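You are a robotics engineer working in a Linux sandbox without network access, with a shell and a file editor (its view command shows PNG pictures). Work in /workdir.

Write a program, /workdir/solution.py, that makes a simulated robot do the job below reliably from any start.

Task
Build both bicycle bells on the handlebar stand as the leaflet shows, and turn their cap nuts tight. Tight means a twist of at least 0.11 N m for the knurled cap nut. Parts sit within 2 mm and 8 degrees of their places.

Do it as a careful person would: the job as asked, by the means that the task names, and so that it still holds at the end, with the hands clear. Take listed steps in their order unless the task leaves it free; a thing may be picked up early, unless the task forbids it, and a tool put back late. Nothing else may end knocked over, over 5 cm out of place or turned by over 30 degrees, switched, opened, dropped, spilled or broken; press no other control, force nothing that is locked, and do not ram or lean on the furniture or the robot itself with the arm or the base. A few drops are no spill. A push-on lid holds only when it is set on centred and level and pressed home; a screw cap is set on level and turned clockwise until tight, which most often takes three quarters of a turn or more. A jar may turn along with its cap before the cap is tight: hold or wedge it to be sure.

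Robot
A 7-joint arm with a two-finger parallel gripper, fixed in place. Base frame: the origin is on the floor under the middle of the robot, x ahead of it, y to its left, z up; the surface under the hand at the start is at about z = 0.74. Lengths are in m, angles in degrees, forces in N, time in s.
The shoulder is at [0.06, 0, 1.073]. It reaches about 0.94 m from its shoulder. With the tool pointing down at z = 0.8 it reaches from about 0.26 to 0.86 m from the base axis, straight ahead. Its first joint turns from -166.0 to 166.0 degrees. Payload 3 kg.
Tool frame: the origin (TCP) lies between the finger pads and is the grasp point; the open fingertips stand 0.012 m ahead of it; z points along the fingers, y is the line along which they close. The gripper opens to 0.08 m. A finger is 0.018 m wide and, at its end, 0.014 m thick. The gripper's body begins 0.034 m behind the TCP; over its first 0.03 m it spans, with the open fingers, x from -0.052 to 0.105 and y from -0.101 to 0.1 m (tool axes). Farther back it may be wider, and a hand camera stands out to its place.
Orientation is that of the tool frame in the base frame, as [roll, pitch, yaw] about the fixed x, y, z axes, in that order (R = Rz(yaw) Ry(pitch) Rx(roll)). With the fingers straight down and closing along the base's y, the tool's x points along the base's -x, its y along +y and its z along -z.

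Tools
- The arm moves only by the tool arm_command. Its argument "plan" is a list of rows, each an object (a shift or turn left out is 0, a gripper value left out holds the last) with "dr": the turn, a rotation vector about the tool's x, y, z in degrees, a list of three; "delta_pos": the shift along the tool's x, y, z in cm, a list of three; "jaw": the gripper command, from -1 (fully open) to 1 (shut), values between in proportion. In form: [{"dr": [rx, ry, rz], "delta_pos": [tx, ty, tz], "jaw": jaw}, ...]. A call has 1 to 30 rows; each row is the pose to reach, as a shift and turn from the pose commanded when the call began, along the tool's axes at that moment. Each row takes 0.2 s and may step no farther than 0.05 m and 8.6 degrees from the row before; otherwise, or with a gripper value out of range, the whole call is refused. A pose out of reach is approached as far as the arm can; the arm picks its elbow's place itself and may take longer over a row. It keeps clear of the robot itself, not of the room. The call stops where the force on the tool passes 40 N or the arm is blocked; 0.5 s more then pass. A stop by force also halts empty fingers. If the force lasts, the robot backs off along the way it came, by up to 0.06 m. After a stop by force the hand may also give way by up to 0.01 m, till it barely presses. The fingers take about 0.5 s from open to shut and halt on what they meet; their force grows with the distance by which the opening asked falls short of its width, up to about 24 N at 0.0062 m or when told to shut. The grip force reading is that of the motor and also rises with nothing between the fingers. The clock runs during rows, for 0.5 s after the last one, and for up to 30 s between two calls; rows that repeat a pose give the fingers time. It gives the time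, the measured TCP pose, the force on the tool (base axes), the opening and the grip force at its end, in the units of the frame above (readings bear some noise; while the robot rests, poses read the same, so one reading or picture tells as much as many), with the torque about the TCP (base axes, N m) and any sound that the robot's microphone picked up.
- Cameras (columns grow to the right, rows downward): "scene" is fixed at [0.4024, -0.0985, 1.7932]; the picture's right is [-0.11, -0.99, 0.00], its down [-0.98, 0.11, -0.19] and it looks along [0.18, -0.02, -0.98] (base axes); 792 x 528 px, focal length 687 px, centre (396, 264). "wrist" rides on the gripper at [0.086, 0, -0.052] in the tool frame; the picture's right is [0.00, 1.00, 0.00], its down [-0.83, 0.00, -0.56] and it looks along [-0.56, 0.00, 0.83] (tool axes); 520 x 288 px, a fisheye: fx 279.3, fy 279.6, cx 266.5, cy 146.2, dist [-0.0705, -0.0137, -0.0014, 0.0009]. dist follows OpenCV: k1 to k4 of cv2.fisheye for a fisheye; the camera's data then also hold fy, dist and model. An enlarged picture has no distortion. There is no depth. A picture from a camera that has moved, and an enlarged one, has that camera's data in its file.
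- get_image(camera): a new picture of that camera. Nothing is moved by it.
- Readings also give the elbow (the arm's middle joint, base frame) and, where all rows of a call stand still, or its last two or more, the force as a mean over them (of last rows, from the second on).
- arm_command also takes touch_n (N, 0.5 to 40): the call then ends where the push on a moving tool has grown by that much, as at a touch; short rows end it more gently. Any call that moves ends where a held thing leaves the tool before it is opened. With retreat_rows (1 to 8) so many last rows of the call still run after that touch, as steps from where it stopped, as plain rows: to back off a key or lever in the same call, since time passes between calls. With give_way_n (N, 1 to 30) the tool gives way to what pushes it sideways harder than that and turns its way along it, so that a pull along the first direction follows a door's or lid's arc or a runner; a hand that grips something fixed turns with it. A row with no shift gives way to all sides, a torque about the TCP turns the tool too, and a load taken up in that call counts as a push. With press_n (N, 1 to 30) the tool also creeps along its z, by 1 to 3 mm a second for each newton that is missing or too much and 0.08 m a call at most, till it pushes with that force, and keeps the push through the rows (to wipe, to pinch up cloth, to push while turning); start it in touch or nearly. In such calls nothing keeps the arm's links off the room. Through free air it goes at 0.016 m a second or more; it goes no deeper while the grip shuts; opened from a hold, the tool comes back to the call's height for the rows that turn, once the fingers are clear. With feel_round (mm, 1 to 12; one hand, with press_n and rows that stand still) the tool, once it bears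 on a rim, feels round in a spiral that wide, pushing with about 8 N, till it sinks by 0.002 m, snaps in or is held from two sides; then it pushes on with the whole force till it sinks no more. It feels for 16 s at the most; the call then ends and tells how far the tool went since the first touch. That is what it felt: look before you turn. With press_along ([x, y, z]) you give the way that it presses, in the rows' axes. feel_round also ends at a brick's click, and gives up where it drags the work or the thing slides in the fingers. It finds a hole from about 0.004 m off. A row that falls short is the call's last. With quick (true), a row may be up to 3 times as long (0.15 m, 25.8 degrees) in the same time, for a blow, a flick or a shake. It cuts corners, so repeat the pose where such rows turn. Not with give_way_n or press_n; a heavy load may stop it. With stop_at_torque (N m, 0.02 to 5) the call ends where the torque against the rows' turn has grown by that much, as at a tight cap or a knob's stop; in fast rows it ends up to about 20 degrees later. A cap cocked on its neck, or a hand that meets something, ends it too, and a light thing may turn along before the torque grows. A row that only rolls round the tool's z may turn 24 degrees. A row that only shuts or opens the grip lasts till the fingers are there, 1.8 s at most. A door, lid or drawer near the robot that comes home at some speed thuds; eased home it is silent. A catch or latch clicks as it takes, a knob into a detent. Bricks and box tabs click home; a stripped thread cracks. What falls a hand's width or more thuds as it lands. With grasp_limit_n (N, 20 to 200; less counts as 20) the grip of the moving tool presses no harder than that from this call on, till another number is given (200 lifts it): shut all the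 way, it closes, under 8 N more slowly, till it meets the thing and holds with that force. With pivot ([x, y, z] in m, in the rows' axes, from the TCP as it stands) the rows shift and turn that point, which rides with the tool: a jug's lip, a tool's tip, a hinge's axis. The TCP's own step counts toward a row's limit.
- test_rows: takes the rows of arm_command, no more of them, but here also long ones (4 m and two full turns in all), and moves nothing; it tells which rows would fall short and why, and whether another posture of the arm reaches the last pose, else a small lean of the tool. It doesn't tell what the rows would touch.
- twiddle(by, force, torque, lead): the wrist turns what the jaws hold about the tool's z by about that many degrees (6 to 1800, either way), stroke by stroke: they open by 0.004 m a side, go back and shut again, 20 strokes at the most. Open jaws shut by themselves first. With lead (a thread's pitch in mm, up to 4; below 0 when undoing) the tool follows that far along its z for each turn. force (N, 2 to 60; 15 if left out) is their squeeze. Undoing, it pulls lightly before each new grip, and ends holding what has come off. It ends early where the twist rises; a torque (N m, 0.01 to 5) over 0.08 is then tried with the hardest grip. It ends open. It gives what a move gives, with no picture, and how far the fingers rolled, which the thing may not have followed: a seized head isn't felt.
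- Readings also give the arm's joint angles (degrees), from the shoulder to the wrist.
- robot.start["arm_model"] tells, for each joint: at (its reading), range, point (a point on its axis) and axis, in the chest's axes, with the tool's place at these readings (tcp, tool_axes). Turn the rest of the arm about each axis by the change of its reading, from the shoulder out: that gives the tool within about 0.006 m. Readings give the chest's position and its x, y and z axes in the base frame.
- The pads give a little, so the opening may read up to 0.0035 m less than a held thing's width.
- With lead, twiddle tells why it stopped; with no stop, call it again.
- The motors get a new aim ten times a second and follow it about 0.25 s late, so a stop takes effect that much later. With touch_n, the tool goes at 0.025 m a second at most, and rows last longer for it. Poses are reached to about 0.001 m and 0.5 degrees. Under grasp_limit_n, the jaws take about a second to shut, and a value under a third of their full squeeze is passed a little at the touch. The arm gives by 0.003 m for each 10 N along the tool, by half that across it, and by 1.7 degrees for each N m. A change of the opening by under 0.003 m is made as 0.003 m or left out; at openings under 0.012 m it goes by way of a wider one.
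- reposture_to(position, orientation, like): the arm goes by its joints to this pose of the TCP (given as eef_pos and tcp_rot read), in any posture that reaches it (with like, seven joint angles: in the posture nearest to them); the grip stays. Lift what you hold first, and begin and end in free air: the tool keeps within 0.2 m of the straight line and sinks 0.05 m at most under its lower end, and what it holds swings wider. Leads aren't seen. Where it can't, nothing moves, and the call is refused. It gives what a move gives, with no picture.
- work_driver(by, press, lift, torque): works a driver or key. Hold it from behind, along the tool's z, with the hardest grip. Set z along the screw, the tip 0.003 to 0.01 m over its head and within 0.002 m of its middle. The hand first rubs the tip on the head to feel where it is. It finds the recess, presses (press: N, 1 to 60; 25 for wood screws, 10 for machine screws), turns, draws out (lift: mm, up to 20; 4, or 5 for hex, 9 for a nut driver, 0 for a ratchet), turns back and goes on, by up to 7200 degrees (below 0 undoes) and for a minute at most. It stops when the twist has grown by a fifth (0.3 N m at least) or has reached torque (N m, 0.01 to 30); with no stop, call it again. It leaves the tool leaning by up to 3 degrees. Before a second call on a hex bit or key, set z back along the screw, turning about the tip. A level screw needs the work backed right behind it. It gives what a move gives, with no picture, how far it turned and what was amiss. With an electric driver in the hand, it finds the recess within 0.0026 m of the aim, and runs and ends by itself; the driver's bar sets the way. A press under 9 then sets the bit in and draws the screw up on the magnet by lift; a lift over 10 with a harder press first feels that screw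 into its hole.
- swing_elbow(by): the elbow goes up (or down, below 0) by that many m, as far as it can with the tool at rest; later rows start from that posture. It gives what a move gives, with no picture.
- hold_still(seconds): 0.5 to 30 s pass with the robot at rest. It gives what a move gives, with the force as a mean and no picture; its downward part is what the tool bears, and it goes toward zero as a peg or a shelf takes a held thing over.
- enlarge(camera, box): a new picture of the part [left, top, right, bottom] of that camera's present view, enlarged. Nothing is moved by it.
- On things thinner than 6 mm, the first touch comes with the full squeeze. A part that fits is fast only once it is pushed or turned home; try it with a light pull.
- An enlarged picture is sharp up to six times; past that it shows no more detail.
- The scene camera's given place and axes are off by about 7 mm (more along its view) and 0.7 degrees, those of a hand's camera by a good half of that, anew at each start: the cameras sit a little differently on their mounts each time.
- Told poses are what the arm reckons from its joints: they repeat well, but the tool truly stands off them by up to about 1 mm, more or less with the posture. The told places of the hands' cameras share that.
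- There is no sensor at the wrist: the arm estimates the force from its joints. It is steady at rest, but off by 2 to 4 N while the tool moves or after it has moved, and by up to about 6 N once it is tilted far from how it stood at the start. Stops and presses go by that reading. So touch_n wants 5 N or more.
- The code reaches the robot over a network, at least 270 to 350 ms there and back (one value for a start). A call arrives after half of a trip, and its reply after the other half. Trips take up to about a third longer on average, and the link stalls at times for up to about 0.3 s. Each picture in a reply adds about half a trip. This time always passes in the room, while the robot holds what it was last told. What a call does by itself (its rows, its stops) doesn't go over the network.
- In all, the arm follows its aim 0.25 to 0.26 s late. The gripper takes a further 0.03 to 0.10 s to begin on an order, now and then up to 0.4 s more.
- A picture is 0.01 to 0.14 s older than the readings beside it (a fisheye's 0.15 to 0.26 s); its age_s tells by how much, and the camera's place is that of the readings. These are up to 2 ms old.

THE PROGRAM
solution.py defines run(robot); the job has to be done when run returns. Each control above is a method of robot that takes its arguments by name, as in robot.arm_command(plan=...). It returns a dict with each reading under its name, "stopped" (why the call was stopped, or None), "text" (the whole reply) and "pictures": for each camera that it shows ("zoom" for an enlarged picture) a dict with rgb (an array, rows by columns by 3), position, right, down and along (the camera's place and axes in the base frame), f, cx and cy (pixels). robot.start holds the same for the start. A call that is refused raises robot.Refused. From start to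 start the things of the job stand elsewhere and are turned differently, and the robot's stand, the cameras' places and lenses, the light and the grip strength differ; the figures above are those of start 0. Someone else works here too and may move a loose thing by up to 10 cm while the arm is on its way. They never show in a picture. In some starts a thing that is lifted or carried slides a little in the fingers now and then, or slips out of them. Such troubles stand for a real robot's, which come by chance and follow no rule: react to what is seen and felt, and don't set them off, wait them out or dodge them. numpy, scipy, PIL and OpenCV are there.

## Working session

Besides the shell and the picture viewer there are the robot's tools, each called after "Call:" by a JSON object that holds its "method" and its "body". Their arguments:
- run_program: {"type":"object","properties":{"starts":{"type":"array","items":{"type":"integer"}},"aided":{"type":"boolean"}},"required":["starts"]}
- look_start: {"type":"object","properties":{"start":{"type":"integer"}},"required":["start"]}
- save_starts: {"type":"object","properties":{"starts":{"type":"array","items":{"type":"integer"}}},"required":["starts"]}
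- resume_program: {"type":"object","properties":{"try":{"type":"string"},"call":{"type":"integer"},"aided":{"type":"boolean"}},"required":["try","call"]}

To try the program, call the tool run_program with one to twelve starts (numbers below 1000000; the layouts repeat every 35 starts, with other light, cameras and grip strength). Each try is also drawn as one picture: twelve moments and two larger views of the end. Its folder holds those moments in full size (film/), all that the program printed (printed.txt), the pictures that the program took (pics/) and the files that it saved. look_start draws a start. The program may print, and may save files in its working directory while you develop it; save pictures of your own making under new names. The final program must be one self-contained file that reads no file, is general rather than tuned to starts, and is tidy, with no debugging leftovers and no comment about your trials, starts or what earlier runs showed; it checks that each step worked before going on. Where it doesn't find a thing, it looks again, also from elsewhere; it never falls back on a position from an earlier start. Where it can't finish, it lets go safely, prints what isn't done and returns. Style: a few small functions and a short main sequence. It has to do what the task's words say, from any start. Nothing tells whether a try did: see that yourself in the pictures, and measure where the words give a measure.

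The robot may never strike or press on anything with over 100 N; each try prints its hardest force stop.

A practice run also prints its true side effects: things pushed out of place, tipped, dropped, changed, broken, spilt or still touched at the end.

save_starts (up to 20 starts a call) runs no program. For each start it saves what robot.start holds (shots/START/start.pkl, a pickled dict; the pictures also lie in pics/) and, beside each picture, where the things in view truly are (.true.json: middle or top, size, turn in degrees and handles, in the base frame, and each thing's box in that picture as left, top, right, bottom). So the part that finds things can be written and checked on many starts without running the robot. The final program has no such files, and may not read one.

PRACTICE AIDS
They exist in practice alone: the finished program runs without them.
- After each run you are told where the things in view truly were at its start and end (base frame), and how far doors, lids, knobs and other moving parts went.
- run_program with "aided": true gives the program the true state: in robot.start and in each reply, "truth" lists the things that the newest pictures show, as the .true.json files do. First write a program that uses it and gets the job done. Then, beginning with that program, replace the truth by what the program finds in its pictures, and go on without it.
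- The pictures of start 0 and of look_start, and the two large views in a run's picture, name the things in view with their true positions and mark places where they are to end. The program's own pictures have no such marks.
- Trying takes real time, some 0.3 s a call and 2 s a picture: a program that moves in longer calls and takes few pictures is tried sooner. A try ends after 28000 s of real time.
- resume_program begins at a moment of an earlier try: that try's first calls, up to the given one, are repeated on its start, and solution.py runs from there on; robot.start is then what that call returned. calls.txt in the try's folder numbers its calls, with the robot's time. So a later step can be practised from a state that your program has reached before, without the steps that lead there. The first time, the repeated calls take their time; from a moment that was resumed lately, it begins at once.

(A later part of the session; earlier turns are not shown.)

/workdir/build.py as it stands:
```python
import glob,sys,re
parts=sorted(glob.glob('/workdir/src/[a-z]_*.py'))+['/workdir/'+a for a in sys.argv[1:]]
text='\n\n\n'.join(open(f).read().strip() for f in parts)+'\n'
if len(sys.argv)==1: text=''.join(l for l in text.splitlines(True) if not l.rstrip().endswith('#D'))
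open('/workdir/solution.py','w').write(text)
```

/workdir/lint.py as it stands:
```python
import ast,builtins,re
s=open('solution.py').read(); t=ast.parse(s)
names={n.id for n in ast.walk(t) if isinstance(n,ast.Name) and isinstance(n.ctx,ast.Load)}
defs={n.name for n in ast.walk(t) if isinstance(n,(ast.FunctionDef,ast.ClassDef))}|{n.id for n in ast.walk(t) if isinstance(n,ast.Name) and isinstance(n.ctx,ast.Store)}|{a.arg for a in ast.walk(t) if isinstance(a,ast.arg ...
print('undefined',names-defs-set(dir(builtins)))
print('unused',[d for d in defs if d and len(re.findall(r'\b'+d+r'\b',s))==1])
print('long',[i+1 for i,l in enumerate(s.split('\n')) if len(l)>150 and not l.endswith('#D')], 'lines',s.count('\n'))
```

```bash
cd /workdir && export OMP_NUM_THREADS=1 OPENBLAS_NUM_THREADS=1 && python build.py x/debug.py && python lint.py; wc -l solution.py src/*
```

```text
undefined set()
unused []
long [719, 1500, 1506, 1526, 1542] lines 1542
  1542 solution.py
    76 src/a_geom.py
    87 src/b_solid.py
   105 src/c_parts.py
    70 src/d_fit.py
   218 src/e_see.py
   112 src/f_arm.py
    99 src/g_eye.py
   126 src/h_room.py
   186 src/i_plan.py
   150 src/j_work.py
   230 src/k_job.py
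    15 src/z_run.py
  3016 total
```

```bash
cd /workdir && cat src/k_job.py src/z_run.py
```

```text
# ---------------------------------------------------------------- building

# Each part's place over its bell's plate, and the height of the top of the pin that it goes on.
POST = 35.6 * MM
SEATS = {LEVER: (LEVER_SEAT, 9.2 * MM), GEAR: (GEAR_SEAT, 8.7 * MM), STRIKER: (shift(z=5.2 * MM), POST),
         SPACER: (shift(z=13.3 * MM), POST), **{dome: (shift(z=7 * MM), POST) for dome in DOMES}, NUT: (shift(z=32.4 * MM), POST)}
THREAD, PITCH = 4 * MM, 0.8
TIGHT, TIGHTER = 0.13, 0.2


class Hand(Scout):
    """Takes parts and lets them go. While it holds one, held is the part's pose in the tool's axes."""

    kind = held = None
    width = FULLY_OPEN

    def holds(self):
        return self.arm.jaw == 1 and 2 * MM < self.arm.opening < self.width + 2.5 * MM

    def spot(self):
        return moved(self.arm.tool @ self.held, self.kind.middle)

    def let_go(self, slack=SLACK):
        """Opens the fingers and draws them up."""
        self.arm.set_jaws(self.width + slack)
        self.load = NOTHING
        self.arm.move(raised(self.arm.tool, 0.03), 0.05)

    def look_in_hand(self, blockers=()):
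        """Measures how the part sits between the pads, and tells whether it is seen there."""
        held, share = held_pose(self.kind, self.eye.take(self.spot(), self.kind.size + 0.025), self.held, blockers)
        say(self, " in hand share %.2f" % share, (moved(held, self.kind.middle) - moved(self.held, self.kind.middle)) / MM, np.degrees(rotvec(held @ inv(self.held))))  #D
        if share > 0.28:
            self.held = held
        self.load = moved(self.held, self.kind.corners[::3])
        return self.held is held

    def pick(self, kind, lying, grasp):
        """Takes a part and lifts it."""
        self.kind, self.width, self.held = kind, grasp.grip.width * MM, grasp.held
        way_up = Z - grasp.tool[:3, 1] * grasp.tool[2, 1]
        self.arm.set_jaws(self.width + SLACK)
        if not self.go(shift(*0.035 * way_up) @ lying @ inv(grasp.held)):
            return False
        shot = self.eye.take(moved(lying, kind.middle), kind.size + 0.02)
        before = lying  #D
        lying, share = refine(kind, [shot], lying, (2, 1.5, 1, 0.7, 0.5), (2, 0.5, 1), [self.fixed()])
        say(self, " pre-grasp share %.2f agree %.2f" % (share, paint_agreement(kind, shot, lying)), (lying - before)[:3, 3] / MM)  #D
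        if share + 0.3 * paint_agreement(kind, shot, lying) < 0.39:
            return False
        tool = lying @ inv(grasp.held)
        self.arm.move(tool, 0.018, touch_n=TOUCH)
        say(self, " down miss", (self.arm.tool - tool)[:3, 3] / MM, "F", self.arm.reply["wrist_force"])  #D
        if norm((self.arm.tool - tool)[:3, 3]) < 2.5 * MM:
            self.arm.set_jaws(0)
            held = inv(self.arm.tool) @ lying
            self.held = shift(y=(grasp.held - held)[1, 3]) @ held
            say(self, " gripped %.1f" % (self.arm.opening / MM), "F", self.arm.reply["wrist_force"])  #D
        if not (self.holds() and self.arm.move(raised(self.arm.tool, 0.04), 0.025, touch_n=2 * TOUCH) and self.holds()):
            self.let_go()
            return False
        self.room.forget(moved(lying, kind.middle), kind.size / 2 + 5 * MM)
        return True

    def set_down(self):
        """Lets a held part go, as upright as can be, on a free patch of the table. Returns where to look for it."""
        if self.holds():
            self.width = self.arm.opening + MM
            tool = self.planner.free_spot(self.kind, self.held, self.width, self.arm.tool[:3, 3])
            if not self.go(raised(tool, 0.03)):
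                tool = raised(self.arm.tool, tool[2, 3] - self.arm.tool[2, 3])
            if self.holds():
                self.arm.move(tool, 0.018, touch_n=TOUCH)
            say(self, " set down miss", (self.arm.tool - tool)[:3, 3] / MM, "tilt %.0f" % tilt(self.arm.tool @ self.held))  #D
        spot, dropped = self.spot(), not self.holds()
        self.let_go(2 * SLACK)
        if dropped:
            self.survey()
            return sorted(self.sightings(self.kind)[:2], key=lambda sighting: norm(sighting - spot))
        return [spot]


class Builder(Hand):
    """Fits the parts to the bells; side 0 is the left bell."""

    stand_lost = False

    def seat(self, kind, side):
        return self.stand @ BELLS[side] @ SEATS[kind][0]

    def look_at_bell(self, side, blockers=()):
        """Brings the stand's pose up to date by a picture of one bell, and returns the picture."""
        bell, middle = self.bells[side], moved(self.stand @ BELLS[side], 0.012 * Z)
        shot = self.eye.take(middle, 0.09)
        where, share = refine(bell, [shot], self.stand, (2, 1.5, 1, 0.7, 0.5), (2, 0.7, 0.3), blockers)
        if share < 0.4:
            wide = refine(bell, [shot], self.stand, (9, 7, 5, 4, 3, 2, 1.5, 1, 0.7, 0.5), (6, 1, 2), blockers, Z)
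            where, share = max((where, share), wide, key=lambda result: result[1])
        say(self, " bell share %.2f" % share, (where @ BELLS[side] - self.stand @ BELLS[side])[:3, 3] / MM)  #D
        self.stand_lost = share < 0.25
        if not self.stand_lost:
            self.stand = shift(*middle) @ swing(where[:3, 2], Z) @ shift(*-middle) @ where
        return shot

    def aim(self, side, height):
        """Brings the held part so high over its seat. Returns the tool's pose for the seat, or None."""
        for _ in range(3):
            cost, goal = self.planner.seating(self.kind, self.held, self.width, self.seat(self.kind, side))
            say(self, " seating cost %.1f" % cost)  #D
            if not (cost < 14 and self.go(raised(goal, height) @ inv(self.held)) and self.holds() and self.look_in_hand([self.fixed()])):
                return None
            goal = inv(self.stand) @ goal
            self.look_at_bell(side, [(self.kind.solids, self.arm.tool @ self.held)])
            tool = self.stand @ goal @ inv(self.held)
            if self.stand_lost or (self.kind is NUT and not centred(self.held)):
                return None
            if norm(rotvec(inv(tool) @ self.arm.tool)) < 0.06 and norm((tool - self.arm.tool)[:2, 3]) < 2.5 * MM:
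                return tool
        return None

    def insert(self, side):
        """Sets the held part on its pin and tells whether it went down to its seat."""
        seat, pin_top = SEATS[self.kind]
        depth = pin_top - seat[2, 3]

        def down(slack=0.0):
            off = (inv(self.seat(self.kind, side)) @ self.arm.tool @ self.held)[:3, 3]
            say(self, "  off", off / MM)  #D
            return norm(off[:2]) < 3 * MM and off[2] < min(0.4 * depth, 2.5 * MM) + slack

        for _ in range(3):
            tool = self.aim(side, depth + 8 * MM)
            if tool is None or not self.arm.move(raised(tool, depth + 3 * MM), 0.03):
                return False
            self.arm.move(raised(tool, -MM), 0.01, touch_n=TOUCH)
            say(self, " insert miss", (self.arm.tool - tool)[:3, 3] / MM, "F", self.arm.reply["wrist_force"], bool(self.arm.reply["stopped"]))  #D
            if self.holds() and not down():
                self.arm.rows([np.zeros(6)] * 3, press_n=9, feel_round=3, press_along=list(-self.arm.tool[2, :3]))
                say(self, " felt miss", (self.arm.tool - tool)[:3, 3] / MM, "F", self.arm.reply["wrist_force"])  #D
            if not self.holds():
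                return False
            self.look_in_hand([self.fixed()])
            if down(0.7 * MM):
                return True
            say(self, " NOT DOWN")  #D
            self.arm.move(raised(self.arm.tool, tool[2, 3] + depth + 8 * MM - self.arm.tool[2, 3]), 0.02)
        return False

    def twiddle(self, side, by, torque):
        """Turns the nut with the hand upright over the post; tells whether the twist rose to that torque."""
        if self.arm.opening > self.width + 3 * MM:
            grip = moved(self.stand @ BELLS[side], 43 * MM * Z)
            self.arm.move(shift(*grip) @ turn(Z, bearing(-self.arm.tool[:3, 0])) @ DOWN, 0.02)
        self.arm.note(self.arm.robot.twiddle(by=by, force=15, torque=torque, lead=PITCH * np.sign(by)))
        self.arm.jaw = 1.0 if self.arm.opening < self.width + 2.5 * MM else 1 - 2 * self.arm.opening / FULLY_OPEN
        say(self, " twiddle", by, torque, self.arm.reply["fingers rolled"], self.arm.reply["stopped"], "z %.1f" % ((inv(self.stand @ BELLS[side]) @ self.arm.tool)[2, 3] / MM))  #D
        return "rose" in (self.arm.reply["stopped"] or "")

    def tighten(self, side):
        """Runs the nut down its thread and turns it tight, then a little more."""
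        tight = any(self.twiddle(side, by, TIGHT) for by in (400, 1300, 1300, 600, 600, 600))
        if tight:
            self.twiddle(side, 200, TIGHTER)
        return tight

    def seated(self, kind, side):
        """Whether the part just let go is seen on its seat; if so, it becomes a part of the bell."""
        def seat():
            return raised(self.seat(kind, side), -THREAD * (kind is NUT))
        shot = self.look_at_bell(side, [(kind.solids, seat())])
        where, share = max((refine(kind, [shot], trial, (3, 2, 1.5, 1, 0.7, 0.5), (0.3, 3, 5), [self.fixed()], Z)
                            for trial in tooth_turns(kind, seat())), key=lambda result: result[1])
        off = inv(seat()) @ where
        say(self, " seated share %.2f" % share, off[:3, 3] / MM, np.degrees(rotvec(off)))  #D
        if share < 0.33 or not in_place(kind, off):
            return False
        self.add(kind, side, seat() @ turn(Z, bearing(off[:3, 0])))
        return True

    def add(self, kind, side, where):
        self.bells[side] = Kind("bell", self.bells[side].solids + placed(kind.solids, inv(self.stand) @ where), {}, [])
        self.room.build(*self.fixed())

    def fit_held(self, side):
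        """Puts the held part on the bell and checks it. A nut that isn't both down and tight is taken off again."""
        if not self.insert(side):
            return False
        tight, grip = self.kind is not NUT or self.tighten(side), self.arm.tool
        self.let_go()
        if tight and self.seated(self.kind, side):
            return True
        if self.kind is NUT and self.arm.move(grip, 0.02, touch_n=TOUCH):
            any(self.twiddle(side, -1500, 0.3) or self.holds() for _ in range(2))
            self.arm.move(raised(self.arm.tool, 0.02), 0.02, touch_n=2 * TOUCH)
        return False

    def mount(self, kind, side):
        """Gets one part onto a bell: turns it over where needed, and finds it anew after whatever goes wrong."""
        hints, failed = [], []
        for _ in range(14):
            lying = self.find(kind, hints)
            if lying is None:
                return False
            if kind is not NUT and in_place(kind, inv(self.seat(kind, side)) @ lying):
                self.add(kind, side, lying)
                return True
            cost, grasp, direct = self.planner.choose_grasp(kind, self.room.settled(kind, lying), self.seat(kind, side), failed)
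            if grasp is None:
                hints = []
                continue
            say(self, " grasp cost %.1f own %.1f" % (cost, grasp.cost), direct, "w %.0f lean %.0f pitch %.0f" % (grasp.grip.width, 180 - tilt(grasp.tool), angle(grasp.held[:3, 2], -Z)), "rough" if grasp.grip.centre is None else moved(grasp.held, np.array(grasp.grip.centre) * MM) / MM)  #D
            if not self.pick(kind, lying, grasp):
                hints, failed = [moved(lying, kind.middle)], failed + [grasp.tool]
            elif self.look_in_hand() and direct and self.fit_held(side):
                return True
            elif self.arm.jaw < 1:
                hints, failed = [moved(self.seat(kind, side), kind.middle)], []
            else:
                hints, failed = self.set_down(), []
            if self.stand_lost:
                self.arm.move(raised(self.arm.tool, 0.1))
                self.stand_lost = not self.set_up()
        return False


def in_place(kind, off):
    """Whether a part with this pose in its seat's axes sits well."""
    period = 360 / kind.turns if kind.turns else 1
    yaw = abs((bearing(off[:3, 0]) + period / 2) % period - period / 2)
    return norm(off[:3, 3]) < 1.7 * MM and tilt(off) < 6 and yaw < 6
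def run(robot):
    builder = Builder(robot)
    pairs = [[LEVER] * 2, [GEAR] * 2, [STRIKER] * 2, [SPACER] * 2, DOMES, [NUT] * 2]
    todo = [(kind, side) for pair in pairs for side, kind in enumerate(pair)]
    try:
        if builder.set_up():
            while todo and builder.mount(*todo[0]):
                todo.pop(0)
    except robot.Refused as refusal:
        print("The robot refused a call:", refusal)
        if builder.holds():
            builder.set_down()
    builder.arm.move(raised(builder.arm.tool, 0.08))
    if todo:
        print("Not done:", ", ".join(f"{kind.name} of the {('left', 'right')[side]} bell" for kind, side in todo))
```

Call:
{"method": "run_program", "body": {"starts": [61,62,64,65,66,67,68,47,48,54,52,58]}}

```text
start 61: the program ran to its end; ended at 817 s after 384 calls; force stops 0; side effects: none; picture: runs/017_start61/film.png
truly, at the start (base frame, m): bell stand middle [0.61, 0.379, 0.791], turned -15.0 degrees; thumb lever middle [0.383, 0.657, 0.758], turned -138.0 degrees; bell gear middle [0.466, 0.508, 0.754], turned 17.0 degrees; bell striker middle [0.372, 0.421, 0.745], turned 179.0 degrees; bell spacer middle [0.281, 0.494, 0.744], turned -120.0 degrees; red bell dome middle [0.773, 0.263, 0.761], turned 165.0 degrees; thumb lever middle [0.498, 0.586, 0.758], turned -41.0 degrees; bell gear middle [0.57, 0.564, 0.745], turned -74.0 degrees; bell striker middle [0.448, 0.579, 0.755], turned -47.0 degrees; bell spacer middle [0.319, 0.638, 0.744], turned -8.0 degrees; brass bell dome middle [0.775, 0.125, 0.758], turned 42.0 degrees; knurled cap nut middle [0.863, 0.243, 0.756], turned -131.0 degrees; knurled cap nut middle [0.878, 0.198, 0.756], turned -28.0 degrees
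truly, at the end (base frame, m): bell stand middle [0.61, 0.379, 0.791], turned -15.0 degrees; thumb lever middle [0.654, 0.344, 0.816], turned 41.0 degrees; bell gear middle [0.573, 0.395, 0.812], turned -138.0 degrees; bell striker middle [0.372, 0.421, 0.745], turned 179.0 degrees; bell spacer middle [0.281, 0.494, 0.744], turned -120.0 degrees; red bell dome middle [0.773, 0.263, 0.761], turned 165.0 degrees; thumb lever middle [0.548, 0.373, 0.816], turned 42.0 degrees; bell gear middle [0.646, 0.629, 0.744], turned -164.0 degrees; bell striker middle [0.448, 0.579, 0.755], turned -47.0 degrees; bell spacer middle [0.319, 0.638, 0.744], turned -8.0 degrees; brass bell dome middle [0.775, 0.125, 0.758], turned 42.0 degrees; knurled cap nut middle [0.863, 0.243, 0.756], turned -131.0 degrees; knurled cap nut middle [0.878, 0.198, 0.756], turned -28.0 degrees
Not done: gear of the right bell, striker of the left bell, striker of the right bell, spacer of the left bell, spacer of the right bell, red dome of the left bell, brass dome of the right bell, cap nut of the left bell, cap nut of the right bell
end t=817 cpu 125 shots 133

start 62: the program ran to its end; ended at 1305 s after 416 calls; force stops 0; side effects: none; picture: runs/017_start62/film.png
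truly, at the start (base frame, m): bell stand middle [0.526, 0.337, 0.791], turned -128.0 degrees; thumb lever middle [0.226, 0.627, 0.758], turned -141.0 degrees; bell gear middle [0.248, 0.513, 0.744], turned -103.0 degrees; bell striker middle [0.339, 0.557, 0.755], turned -36.0 degrees; bell spacer middle [0.271, 0.456, 0.744], turned -133.0 degrees; red bell dome middle [0.713, 0.321, 0.761], turned -34.0 degrees; thumb lever middle [0.316, 0.684, 0.758], turned 45.0 degrees; bell gear middle [0.428, 0.598, 0.754], turned 164.0 degrees; bell striker middle [0.394, 0.575, 0.755], turned -22.0 degrees; bell spacer middle [0.411, 0.653, 0.744], turned 114.0 degrees; brass bell dome middle [0.637, 0.252, 0.761], turned 132.0 degrees; knurled cap nut middle [0.724, 0.203, 0.756], turned -80.0 degrees; knurled cap nut middle [0.79, 0.241, 0.756], turned 174.0 degrees; bell works board middle [0.332, 0.615, 0.748], turned -45.0 degrees
truly, at the end (base frame, m): bell stand middle [0.526, 0.336, 0.791], turned -128.0 degrees; thumb lever middle [0.545, 0.396, 0.816], turned -73.0 degrees; red bell dome middle [0.56, 0.38, 0.825], turned 102.0 degrees; thumb lever middle [0.477, 0.309, 0.816], turned -73.0 degrees; brass bell dome middle [0.492, 0.293, 0.825], turned -10.0 degrees; knurled cap nut middle [0.56, 0.38, 0.842], turned 110.0 degrees; knurled cap nut middle [0.493, 0.293, 0.842], turned 37.0 degrees; dome board middle [0.688, 0.251, 0.745], turned -48.0 degrees; bell leaflet middle [0.76, 0.589, 0.873], turned -51.0 degrees; bell works board middle [0.332, 0.615, 0.748], turned -45.0 degrees
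end t=1305 cpu 117 shots 128

start 64: the program ran to its end; ended at 1126 s after 380 calls; force stops 0; side effects: none; picture: runs/017_start64/film.png
truly, at the start (base frame, m): bell stand middle [0.634, 0.398, 0.791], turned -39.0 degrees; thumb lever middle [0.334, 0.583, 0.758], turned -144.0 degrees; bell gear middle [0.448, 0.514, 0.754], turned 118.0 degrees; bell striker middle [0.408, 0.443, 0.745], turned -122.0 degrees; bell spacer middle [0.371, 0.495, 0.744], turned -113.0 degrees; red bell dome middle [0.816, 0.262, 0.761], turned -52.0 degrees; thumb lever middle [0.454, 0.641, 0.758], turned 38.0 degrees; bell gear middle [0.438, 0.578, 0.754], turned -11.0 degrees; bell striker middle [0.554, 0.568, 0.755], turned -121.0 degrees; bell spacer middle [0.364, 0.626, 0.754], turned 73.0 degrees; brass bell dome middle [0.747, 0.217, 0.761], turned 135.0 degrees; knurled cap nut middle [0.824, 0.185, 0.756], turned 40.0 degrees; knurled cap nut middle [0.868, 0.232, 0.756], turned 162.0 degrees; dome board middle [0.799, 0.219, 0.745], turned -45.0 degrees
truly, at the end (base frame, m): bell stand middle [0.633, 0.398, 0.791], turned -39.0 degrees; thumb lever middle [0.574, 0.417, 0.816], turned 17.0 degrees; red bell dome middle [0.591, 0.433, 0.825], turned 159.0 degrees; thumb lever middle [0.659, 0.348, 0.816], turned 18.0 degrees; brass bell dome middle [0.676, 0.363, 0.825], turned -174.0 degrees; knurled cap nut middle [0.591, 0.432, 0.842], turned -81.0 degrees; knurled cap nut middle [0.676, 0.363, 0.842], turned 90.0 degrees; dome board middle [0.799, 0.219, 0.745], turned -45.0 degrees; bell leaflet middle [0.783, 0.658, 0.873], turned -45.0 degrees; bell works board middle [0.439, 0.58, 0.748], turned -45.0 degrees
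end t=1126 cpu 112 shots 117

start 65: the program ran to its end; ended at 1096 s after 359 calls; force stops 1, the hardest at 40 N; side effects: none; picture: runs/017_start65/film.png
truly, at the start (base frame, m): bell stand middle [0.585, -0.005, 0.791], turned -129.0 degrees; thumb lever middle [0.688, 0.204, 0.758], turned -78.0 degrees; bell gear middle [0.471, 0.238, 0.744], turned 23.0 degrees; bell striker middle [0.514, 0.229, 0.745], turned 99.0 degrees; bell spacer middle [0.559, 0.191, 0.754], turned 123.0 degrees; red bell dome middle [0.689, -0.212, 0.761], turned -65.0 degrees; thumb lever middle [0.686, 0.341, 0.758], turned -3.0 degrees; bell gear middle [0.647, 0.222, 0.754], turned 77.0 degrees; bell striker middle [0.635, 0.332, 0.755], turned 87.0 degrees; bell spacer middle [0.597, 0.141, 0.744], turned 161.0 degrees; brass bell dome middle [0.582, -0.238, 0.761], turned -94.0 degrees; knurled cap nut middle [0.587, -0.317, 0.756], turned 157.0 degrees; knurled cap nut middle [0.678, -0.289, 0.756], turned -153.0 degrees; dome board middle [0.616, -0.245, 0.745], turned -96.0 degrees
truly, at the end (base frame, m): bell stand middle [0.585, -0.005, 0.791], turned -129.0 degrees; thumb lever middle [0.535, -0.031, 0.816], turned -73.0 degrees; red bell dome middle [0.619, 0.037, 0.825], turned -110.0 degrees; thumb lever middle [0.605, 0.054, 0.816], turned -74.0 degrees; brass bell dome middle [0.55, -0.048, 0.825], turned -41.0 degrees; knurled cap nut middle [0.619, 0.038, 0.842], turned 90.0 degrees; knurled cap nut middle [0.55, -0.047, 0.842], turned 141.0 degrees; dome board middle [0.616, -0.245, 0.745], turned -96.0 degrees; bell leaflet middle [0.893, -0.036, 0.873], turned -95.0 degrees; bell works board middle [0.62, 0.251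, 0.748], turned -90.0 degrees
end t=1096 cpu 105 shots 113

start 66: the program ran to its end; ended at 1246 s after 429 calls; force stops 0; side effects: none; picture: runs/017_start66/film.png
truly, at the start (base frame, m): bell stand middle [0.585, -0.287, 0.791], turned 167.0 degrees; thumb lever middle [0.568, 0.135, 0.758], turned -97.0 degrees; bell gear middle [0.487, -0.018, 0.744], turned 128.0 degrees; bell striker middle [0.552, -0.014, 0.755], turned 83.0 degrees; bell spacer middle [0.496, 0.079, 0.744], turned -96.0 degrees; red bell dome middle [0.683, -0.511, 0.761], turned 154.0 degrees; thumb lever middle [0.619, 0.086, 0.758], turned 146.0 degrees; bell gear middle [0.608, -0.061, 0.744], turned 159.0 degrees; bell striker middle [0.676, 0.066, 0.755], turned -106.0 degrees; bell spacer middle [0.626, 0.149, 0.754], turned -7.0 degrees; brass bell dome middle [0.582, -0.425, 0.761], turned 90.0 degrees; knurled cap nut middle [0.59, -0.48, 0.756], turned 18.0 degrees; knurled cap nut middle [0.548, -0.565, 0.747], turned -173.0 degrees; bell works board middle [0.62, 0.05, 0.748], turned -90.0 degrees
truly, at the end (base frame, m): bell stand middle [0.585, -0.287, 0.791], turned 167.0 degrees; thumb lever middle [0.647, -0.278, 0.816], turned -136.0 degrees; red bell dome middle [0.638, -0.299, 0.825], turned 37.0 degrees; thumb lever middle [0.54, -0.254, 0.816], turned -136.0 degrees; brass bell dome middle [0.531, -0.275, 0.825], turned -36.0 degrees; knurled cap nut middle [0.638, -0.299, 0.842], turned -133.0 degrees; knurled cap nut middle [0.531, -0.275, 0.842], turned -143.0 degrees; dome board middle [0.622, -0.459, 0.745], turned -90.0 degrees; bell leaflet middle [0.892, -0.233, 0.873], turned -90.0 degrees; bell works board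 middle [0.62, 0.05, 0.748], turned -90.0 degrees
end t=1246 cpu 128 shots 132

start 67: the program ran to its end; ended at 1852 s after 686 calls; force stops 0; side effects: none; picture: runs/017_start67/film.png
truly, at the start (base frame, m): bell stand middle [0.631, -0.15, 0.791], turned 175.0 degrees; thumb lever middle [0.554, 0.289, 0.758], turned -143.0 degrees; bell gear middle [0.536, 0.172, 0.745], turned 29.0 degrees; bell striker middle [0.512, 0.226, 0.745], turned -93.0 degrees; bell spacer middle [0.48, 0.212, 0.744], turned 126.0 degrees; red bell dome middle [0.646, -0.303, 0.761], turned 84.0 degrees; thumb lever middle [0.626, 0.241, 0.758], turned -96.0 degrees; bell gear middle [0.616, 0.108, 0.754], turned -35.0 degrees; bell striker middle [0.671, 0.263, 0.755], turned 150.0 degrees; bell spacer middle [0.704, 0.18, 0.744], turned -61.0 degrees; brass bell dome middle [0.57, -0.295, 0.761], turned 84.0 degrees; knurled cap nut middle [0.562, -0.374, 0.756], turned 84.0 degrees; knurled cap nut middle [0.703, -0.368, 0.746], turned -116.0 degrees; bell works board middle [0.62, 0.2, 0.748], turned -90.0 degrees
truly, at the end (base frame, m): bell stand middle [0.63, -0.15, 0.791], turned 175.0 degrees; thumb lever middle [0.691, -0.133, 0.816], turned -127.0 degrees; red bell dome middle [0.685, -0.155, 0.825], turned 173.0 degrees; thumb lever middle [0.581, -0.123, 0.816], turned -131.0 degrees; brass bell dome middle [0.576, -0.146, 0.825], turned -64.0 degrees; knurled cap nut middle [0.685, -0.155, 0.842], turned 78.0 degrees; knurled cap nut middle [0.576, -0.145, 0.842], turned -159.0 degrees; dome board middle [0.604, -0.334, 0.745], turned -96.0 degrees; bell leaflet middle [0.908, 0.018, 0.873], turned -90.0 degrees; bell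 works board middle [0.62, 0.201, 0.748], turned -90.0 degrees
end t=1852 cpu 190 shots 225

start 68: the program ran to its end; ended at 1228 s after 429 calls; force stops 0; side effects: none; picture: runs/017_start68/film.png
truly, at the start (base frame, m): bell stand middle [0.611, 0.369, 0.791], turned 157.0 degrees; thumb lever middle [0.333, 0.56, 0.758], turned 45.0 degrees; bell gear middle [0.368, 0.526, 0.754], turned 135.0 degrees; bell striker middle [0.341, 0.396, 0.745], turned 107.0 degrees; bell spacer middle [0.408, 0.459, 0.754], turned -142.0 degrees; red bell dome middle [0.754, 0.245, 0.761], turned 135.0 degrees; thumb lever middle [0.27, 0.571, 0.754], turned -164.0 degrees; bell gear middle [0.489, 0.478, 0.745], turned -140.0 degrees; bell striker middle [0.453, 0.549, 0.755], turned -135.0 degrees; bell spacer middle [0.392, 0.624, 0.754], turned 52.0 degrees; brass bell dome middle [0.701, 0.191, 0.761], turned 135.0 degrees; knurled cap nut middle [0.781, 0.172, 0.756], turned -166.0 degrees; knurled cap nut middle [0.803, 0.137, 0.756], turned 39.0 degrees; bell works board middle [0.403, 0.544, 0.748], turned -45.0 degrees
truly, at the end (base frame, m): bell stand middle [0.609, 0.369, 0.791], turned 157.0 degrees; thumb lever middle [0.571, 0.41, 0.816], turned -146.0 degrees; red bell dome middle [0.66, 0.348, 0.825], turned 107.0 degrees; thumb lever middle [0.672, 0.367, 0.816], turned -146.0 degrees; brass bell dome middle [0.559, 0.39, 0.825], turned -2.0 degrees; knurled cap nut middle [0.66, 0.348, 0.842], turned 57.0 degrees; knurled cap nut middle [0.559, 0.39, 0.842], turned 35.0 degrees; bell works board middle [0.403, 0.544, 0.748], turned -45.0 degrees; bell leaflet middle [0.735, 0.631, 0.873], turned -42.0 degrees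; dome board middle [0.752, 0.193, 0.745], turned -45.0 degrees
end t=1228 cpu 128 shots 139

start 47: the program ran to its end; ended at 1199 s after 401 calls; force stops 1, the hardest at 40 N; side effects: none; picture: runs/017_start47/film.png
truly, at the start (base frame, m): bell stand middle [0.525, 0.366, 0.791], turned 31.0 degrees; thumb lever middle [0.272, 0.602, 0.758], turned 91.0 degrees; bell gear middle [0.261, 0.471, 0.744], turned 143.0 degrees; bell striker middle [0.301, 0.44, 0.745], turned -99.0 degrees; bell spacer middle [0.295, 0.501, 0.744], turned 66.0 degrees; red bell dome middle [0.761, 0.288, 0.761], turned 21.0 degrees; thumb lever middle [0.352, 0.649, 0.758], turned 45.0 degrees; bell gear middle [0.485, 0.538, 0.744], turned 95.0 degrees; bell striker middle [0.419, 0.565, 0.755], turned 72.0 degrees; bell spacer middle [0.361, 0.59, 0.754], turned 44.0 degrees; brass bell dome middle [0.651, 0.231, 0.761], turned 166.0 degrees; knurled cap nut middle [0.74, 0.127, 0.756], turned 27.0 degrees; knurled cap nut middle [0.81, 0.189, 0.756], turned 109.0 degrees; bell works board middle [0.368, 0.58, 0.748], turned -45.0 degrees
truly, at the end (base frame, m): bell stand middle [0.524, 0.366, 0.791], turned 31.0 degrees; thumb lever middle [0.486, 0.317, 0.816], turned 86.0 degrees; red bell dome middle [0.477, 0.338, 0.825], turned -64.0 degrees; thumb lever middle [0.58, 0.374, 0.816], turned 87.0 degrees; brass bell dome middle [0.572, 0.395, 0.825], turned 55.0 degrees; knurled cap nut middle [0.477, 0.338, 0.842], turned -97.0 degrees; knurled cap nut middle [0.572, 0.394, 0.842], turned 109.0 degrees; bell leaflet middle [0.747, 0.61, 0.873], turned -39.0 degrees; dome board middle [0.728, 0.219, 0.745], turned -45.0 degrees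; bell works board middle [0.368, 0.58, 0.748], turned -45.0 degrees
end t=1199 cpu 116 shots 126

start 48: the program ran to its end; ended at 2083 s after 804 calls; force stops 0; side effects: none; picture: runs/017_start48/film.png
truly, at the start (base frame, m): bell stand middle [0.541, 0.348, 0.791], turned -122.0 degrees; thumb lever middle [0.506, 0.506, 0.758], turned -114.0 degrees; bell gear middle [0.369, 0.512, 0.754], turned -66.0 degrees; bell striker middle [0.37, 0.412, 0.745], turned 85.0 degrees; bell spacer middle [0.278, 0.474, 0.744], turned -21.0 degrees; red bell dome middle [0.762, 0.291, 0.757], turned -118.0 degrees; thumb lever middle [0.402, 0.609, 0.758], turned 49.0 degrees; bell gear middle [0.439, 0.431, 0.754], turned -24.0 degrees; bell striker middle [0.461, 0.605, 0.755], turned 124.0 degrees; bell spacer middle [0.312, 0.607, 0.744], turned 97.0 degrees; brass bell dome middle [0.712, 0.182, 0.761], turned 135.0 degrees; knurled cap nut middle [0.793, 0.088, 0.746], turned -150.0 degrees; knurled cap nut middle [0.822, 0.14, 0.756], turned 147.0 degrees; dome board middle [0.764, 0.184, 0.745], turned -45.0 degrees
truly, at the end (base frame, m): bell stand middle [0.541, 0.348, 0.791], turned -122.0 degrees; thumb lever middle [0.495, 0.316, 0.816], turned -66.0 degrees; red bell dome middle [0.571, 0.394, 0.825], turned 178.0 degrees; thumb lever middle [0.554, 0.409, 0.816], turned -65.0 degrees; brass bell dome middle [0.512, 0.301, 0.825], turned 40.0 degrees; knurled cap nut middle [0.512, 0.301, 0.842], turned 51.0 degrees; knurled cap nut middle [0.571, 0.394, 0.842], turned -121.0 degrees; bell works board middle [0.422, 0.541, 0.748], turned -41.0 degrees; dome board middle [0.764, 0.184, 0.745], turned -45.0 degrees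; bell leaflet middle [0.697, 0.64, 0.873], turned -35.0 degrees
end t=2082 cpu 201 shots 243

start 54: the program ran to its end; ended at 1173 s after 378 calls; force stops 0; side effects: none; picture: runs/017_start54/film.png
truly, at the start (base frame, m): bell stand middle [0.47, 0.409, 0.791], turned -40.0 degrees; thumb lever middle [0.359, 0.609, 0.758], turned -46.0 degrees; bell gear middle [0.219, 0.551, 0.744], turned -170.0 degrees; bell striker middle [0.293, 0.468, 0.745], turned 46.0 degrees; bell spacer middle [0.336, 0.563, 0.754], turned 111.0 degrees; red bell dome middle [0.671, 0.36, 0.758], turned 141.0 degrees; thumb lever middle [0.345, 0.705, 0.758], turned 107.0 degrees; bell gear middle [0.245, 0.679, 0.744], turned -50.0 degrees; bell striker middle [0.41, 0.653, 0.745], turned 125.0 degrees; bell spacer middle [0.383, 0.546, 0.754], turned -86.0 degrees; brass bell dome middle [0.583, 0.27, 0.757], turned 149.0 degrees; knurled cap nut middle [0.752, 0.202, 0.756], turned 144.0 degrees; knurled cap nut middle [0.716, 0.25, 0.756], turned 158.0 degrees; bell works board middle [0.332, 0.607, 0.748], turned -48.0 degrees
truly, at the end (base frame, m): bell stand middle [0.469, 0.409, 0.791], turned -40.0 degrees; thumb lever middle [0.494, 0.359, 0.816], turned 16.0 degrees; red bell dome middle [0.428, 0.444, 0.825], turned -132.0 degrees; thumb lever middle [0.41, 0.43, 0.816], turned 16.0 degrees; brass bell dome middle [0.511, 0.373, 0.825], turned 44.0 degrees; knurled cap nut middle [0.511, 0.373, 0.842], turned 8.0 degrees; knurled cap nut middle [0.427, 0.444, 0.842], turned 26.0 degrees; dome board middle [0.691, 0.254, 0.745], turned -44.0 degrees; bell leaflet middle [0.729, 0.621, 0.873], turned -47.0 degrees; bell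 works board middle [0.33, 0.605, 0.748], turned -48.0 degrees
end t=1173 cpu 114 shots 117

start 52: the program ran to its end; ended at 2394 s after 954 calls; force stops 0; side effects: none; picture: runs/017_start52/film.png
truly, at the start (base frame, m): bell stand middle [0.559, 0.309, 0.791], turned 94.0 degrees; thumb lever middle [0.447, 0.427, 0.748], turned -132.0 degrees; bell gear middle [0.295, 0.471, 0.744], turned -43.0 degrees; bell striker middle [0.348, 0.537, 0.755], turned 53.0 degrees; bell spacer middle [0.337, 0.405, 0.744], turned 71.0 degrees; red bell dome middle [0.764, 0.242, 0.761], turned 151.0 degrees; thumb lever middle [0.529, 0.563, 0.746], turned -14.0 degrees; bell gear middle [0.491, 0.48, 0.745], turned 41.0 degrees; bell striker middle [0.428, 0.551, 0.755], turned 79.0 degrees; bell spacer middle [0.436, 0.607, 0.754], turned 158.0 degrees; brass bell dome middle [0.706, 0.174, 0.761], turned 130.0 degrees; knurled cap nut middle [0.687, 0.235, 0.746], turned 146.0 degrees; knurled cap nut middle [0.813, 0.188, 0.756], turned 99.0 degrees; bell works board middle [0.403, 0.544, 0.748], turned -45.0 degrees
truly, at the end (base frame, m): bell stand middle [0.559, 0.309, 0.791], turned 94.0 degrees; thumb lever middle [0.585, 0.252, 0.816], turned 151.0 degrees; red bell dome middle [0.563, 0.254, 0.825], turned -99.0 degrees; thumb lever middle [0.577, 0.361, 0.816], turned 148.0 degrees; brass bell dome middle [0.555, 0.364, 0.825], turned -35.0 degrees; knurled cap nut middle [0.563, 0.254, 0.842], turned 155.0 degrees; knurled cap nut middle [0.555, 0.364, 0.842], turned -69.0 degrees; bell leaflet middle [0.765, 0.566, 0.873], turned -42.0 degrees; bell works board middle [0.403, 0.545, 0.748], turned -45.0 degrees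; dome board middle [0.758, 0.172, 0.745], turned -50.0 degrees
end t=2394 cpu 316 shots 294

start 58: the program ran to its end; ended at 1265 s after 434 calls; force stops 0; side effects: none; picture: runs/017_start58/film.png
truly, at the start (base frame, m): bell stand middle [0.455, 0.425, 0.791], turned -38.0 degrees; thumb lever middle [0.209, 0.722, 0.758], turned 107.0 degrees; bell gear middle [0.217, 0.526, 0.744], turned -66.0 degrees; bell striker middle [0.299, 0.609, 0.755], turned -133.0 degrees; bell spacer middle [0.182, 0.559, 0.744], turned -107.0 degrees; red bell dome middle [0.658, 0.397, 0.757], turned 0.0 degrees; thumb lever middle [0.282, 0.727, 0.758], turned 47.0 degrees; bell gear middle [0.429, 0.632, 0.744], turned -166.0 degrees; bell striker middle [0.173, 0.662, 0.745], turned -69.0 degrees; bell spacer middle [0.364, 0.614, 0.754], turned 30.0 degrees; brass bell dome middle [0.583, 0.313, 0.761], turned 133.0 degrees; knurled cap nut middle [0.651, 0.274, 0.756], turned -139.0 degrees; knurled cap nut middle [0.716, 0.245, 0.756], turned 85.0 degrees; dome board middle [0.658, 0.29, 0.745], turned -45.0 degrees
truly, at the end (base frame, m): bell stand middle [0.454, 0.425, 0.791], turned -39.0 degrees; thumb lever middle [0.395, 0.444, 0.816], turned 17.0 degrees; red bell dome middle [0.411, 0.459, 0.825], turned -63.0 degrees; thumb lever middle [0.48, 0.375, 0.816], turned 18.0 degrees; brass bell dome middle [0.497, 0.39, 0.825], turned 3.0 degrees; knurled cap nut middle [0.411, 0.459, 0.842], turned 86.0 degrees; knurled cap nut middle [0.497, 0.39, 0.842], turned 149.0 degrees; dome board middle [0.658, 0.29, 0.745], turned -45.0 degrees; bell leaflet middle [0.653, 0.679, 0.873], turned -56.0 degrees; bell works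 board middle [0.301, 0.659, 0.748], turned -43.0 degrees
end t=1265 cpu 130 shots 134
```

```bash
cd /workdir && cp -r src src_017 && export OMP_NUM_THREADS=1 OPENBLAS_NUM_THREADS=1 && python odd.py 017 61 65 47 | cut -c1-220 | head -120
```

```text
s47 picks 13 drops 1 nuts  400.0 1000.0 770.0R 200.0| 400.0 990.0 720.0 271.0R 200.0| ['end t=1199 cpu 116 shots 126']
    STOP t=1127 the force on the tool passed its limit at 40 N (the readings are from after the stop); the commanded pose is now the measured one <cap nut
s61 picks 4 drops 1 nuts  ['end t=817 cpu 125 shots 133']
   calibration [0.46, 0.29] <
    327 #60 examine gear [0.525 0.371 0.759] share 0.16 agree 0.34 tilt 104 [0.553 0.385 0.779] R 1.0
    339 #62 examine gear [0.553 0.385 0.779] share 0.09 agree 0.51 tilt 150 [0.556 0.384 0.769] R 0.8
    362 #64 examine gear [0.541 0.429 0.759] share 0.17 agree 0.36 tilt 109 [0.559 0.403 0.779] R 1.1
    375 #66 examine gear [0.559 0.403 0.779] share 0.12 agree 0.34 tilt 132 [0.558 0.395 0.761] R 1.0
    411 #70 examine gear [0.577 0.357 0.759] share 0.18 agree 0.35 tilt 107 [0.561 0.385 0.779] R 1.2
    440 #74 examine gear [0.592 0.415 0.759] share 0.35 agree 0.77 tilt 103 [0.574 0.399 0.791] R 1.9
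    460 #76 examine gear [0.574 0.399 0.791] share 0.24 agree 0.36 tilt 48 [0.566 0.386 0.808] R 1.5
    475 #78 examine gear [0.566 0.386 0.808] share 0.49 agree 0.37 tilt 149 [0.564 0.391 0.804] R 2.2
    491 #79 pre-grasp share 0.47 agree 0.04 [ 0.4 -0.9 0.3] <gear
    494 #79 down miss [-0.6 1. 6.1] F [1.4 0.8 1.4] <gear
    513 #81 examine gear [0.564 0.391 0.804] share 0.17 agree 0.32 tilt 36 [0.564 0.388 0.81 ] R 1.5
    542 #90 examine gear [0.525 0.371 0.759] share 0.19 agree 0.58 tilt 110 [0.55 0.386 0.781] R 1.4
    588 #94 examine gear [0.541 0.429 0.759] share 0.17 agree 0.42 tilt 101 [0.557 0.403 0.78 ] R 1.0
    602 #96 examine gear [0.557 0.403 0.78 ] share 0.00 agree -0.02 tilt 68 [0.562 0.392 0.788] R 1.3
    619 #98 examine gear [0.577 0.357 0.759] share 0.17 agree 0.34 tilt 113 [0.561 0.385 0.779] R 1.2
    643 #102 examine gear [0.592 0.415 0.759] share 0.19 agree 0.45 tilt 106 [0.561 0.402 0.78 ] R 1.4
    683 #106 examine gear [0.629 0.343 0.759] share 0.00 agree 0.35 tilt 60 [0.611 0.369 0.724] R 0.2
    698 #108 examine gear [0.644 0.401 0.759] share 0.10 agree 0.21 tilt 150 [0.664 0.375 0.778] R 0.8
    718 #110 examine gear [0.68 0.329 0.759] share 0.13 agree 0.51 tilt 114 [0.663 0.35 0.787] R 0.9
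    760 #116 examine gear [0.557 0.393 0.817] share 0.18 agree 0.18 tilt 168 [0.557 0.385 0.815] R 1.7
   Not done: gear of the right bell, striker of the left bell, striker of the right bell, spacer of the left bell, spacer of the right bell, red dome of  <gear
s65 picks 12 drops 0 nuts  400.0 1000.0 890.0 53.0R 200.0| 400.0 1000.0 770.0R 200.0| ['end t=1096 cpu 105 shots 113']
    159 #27 down miss [-0.4 0.2 1.8] F [-0.6 -0.8 2.5] <thumb lever
    STOP t=234 stopped in row 8: the force on the tool passed its limit at 40 N (the readings are from after the stop); the commanded pose is now the mea <gear
```

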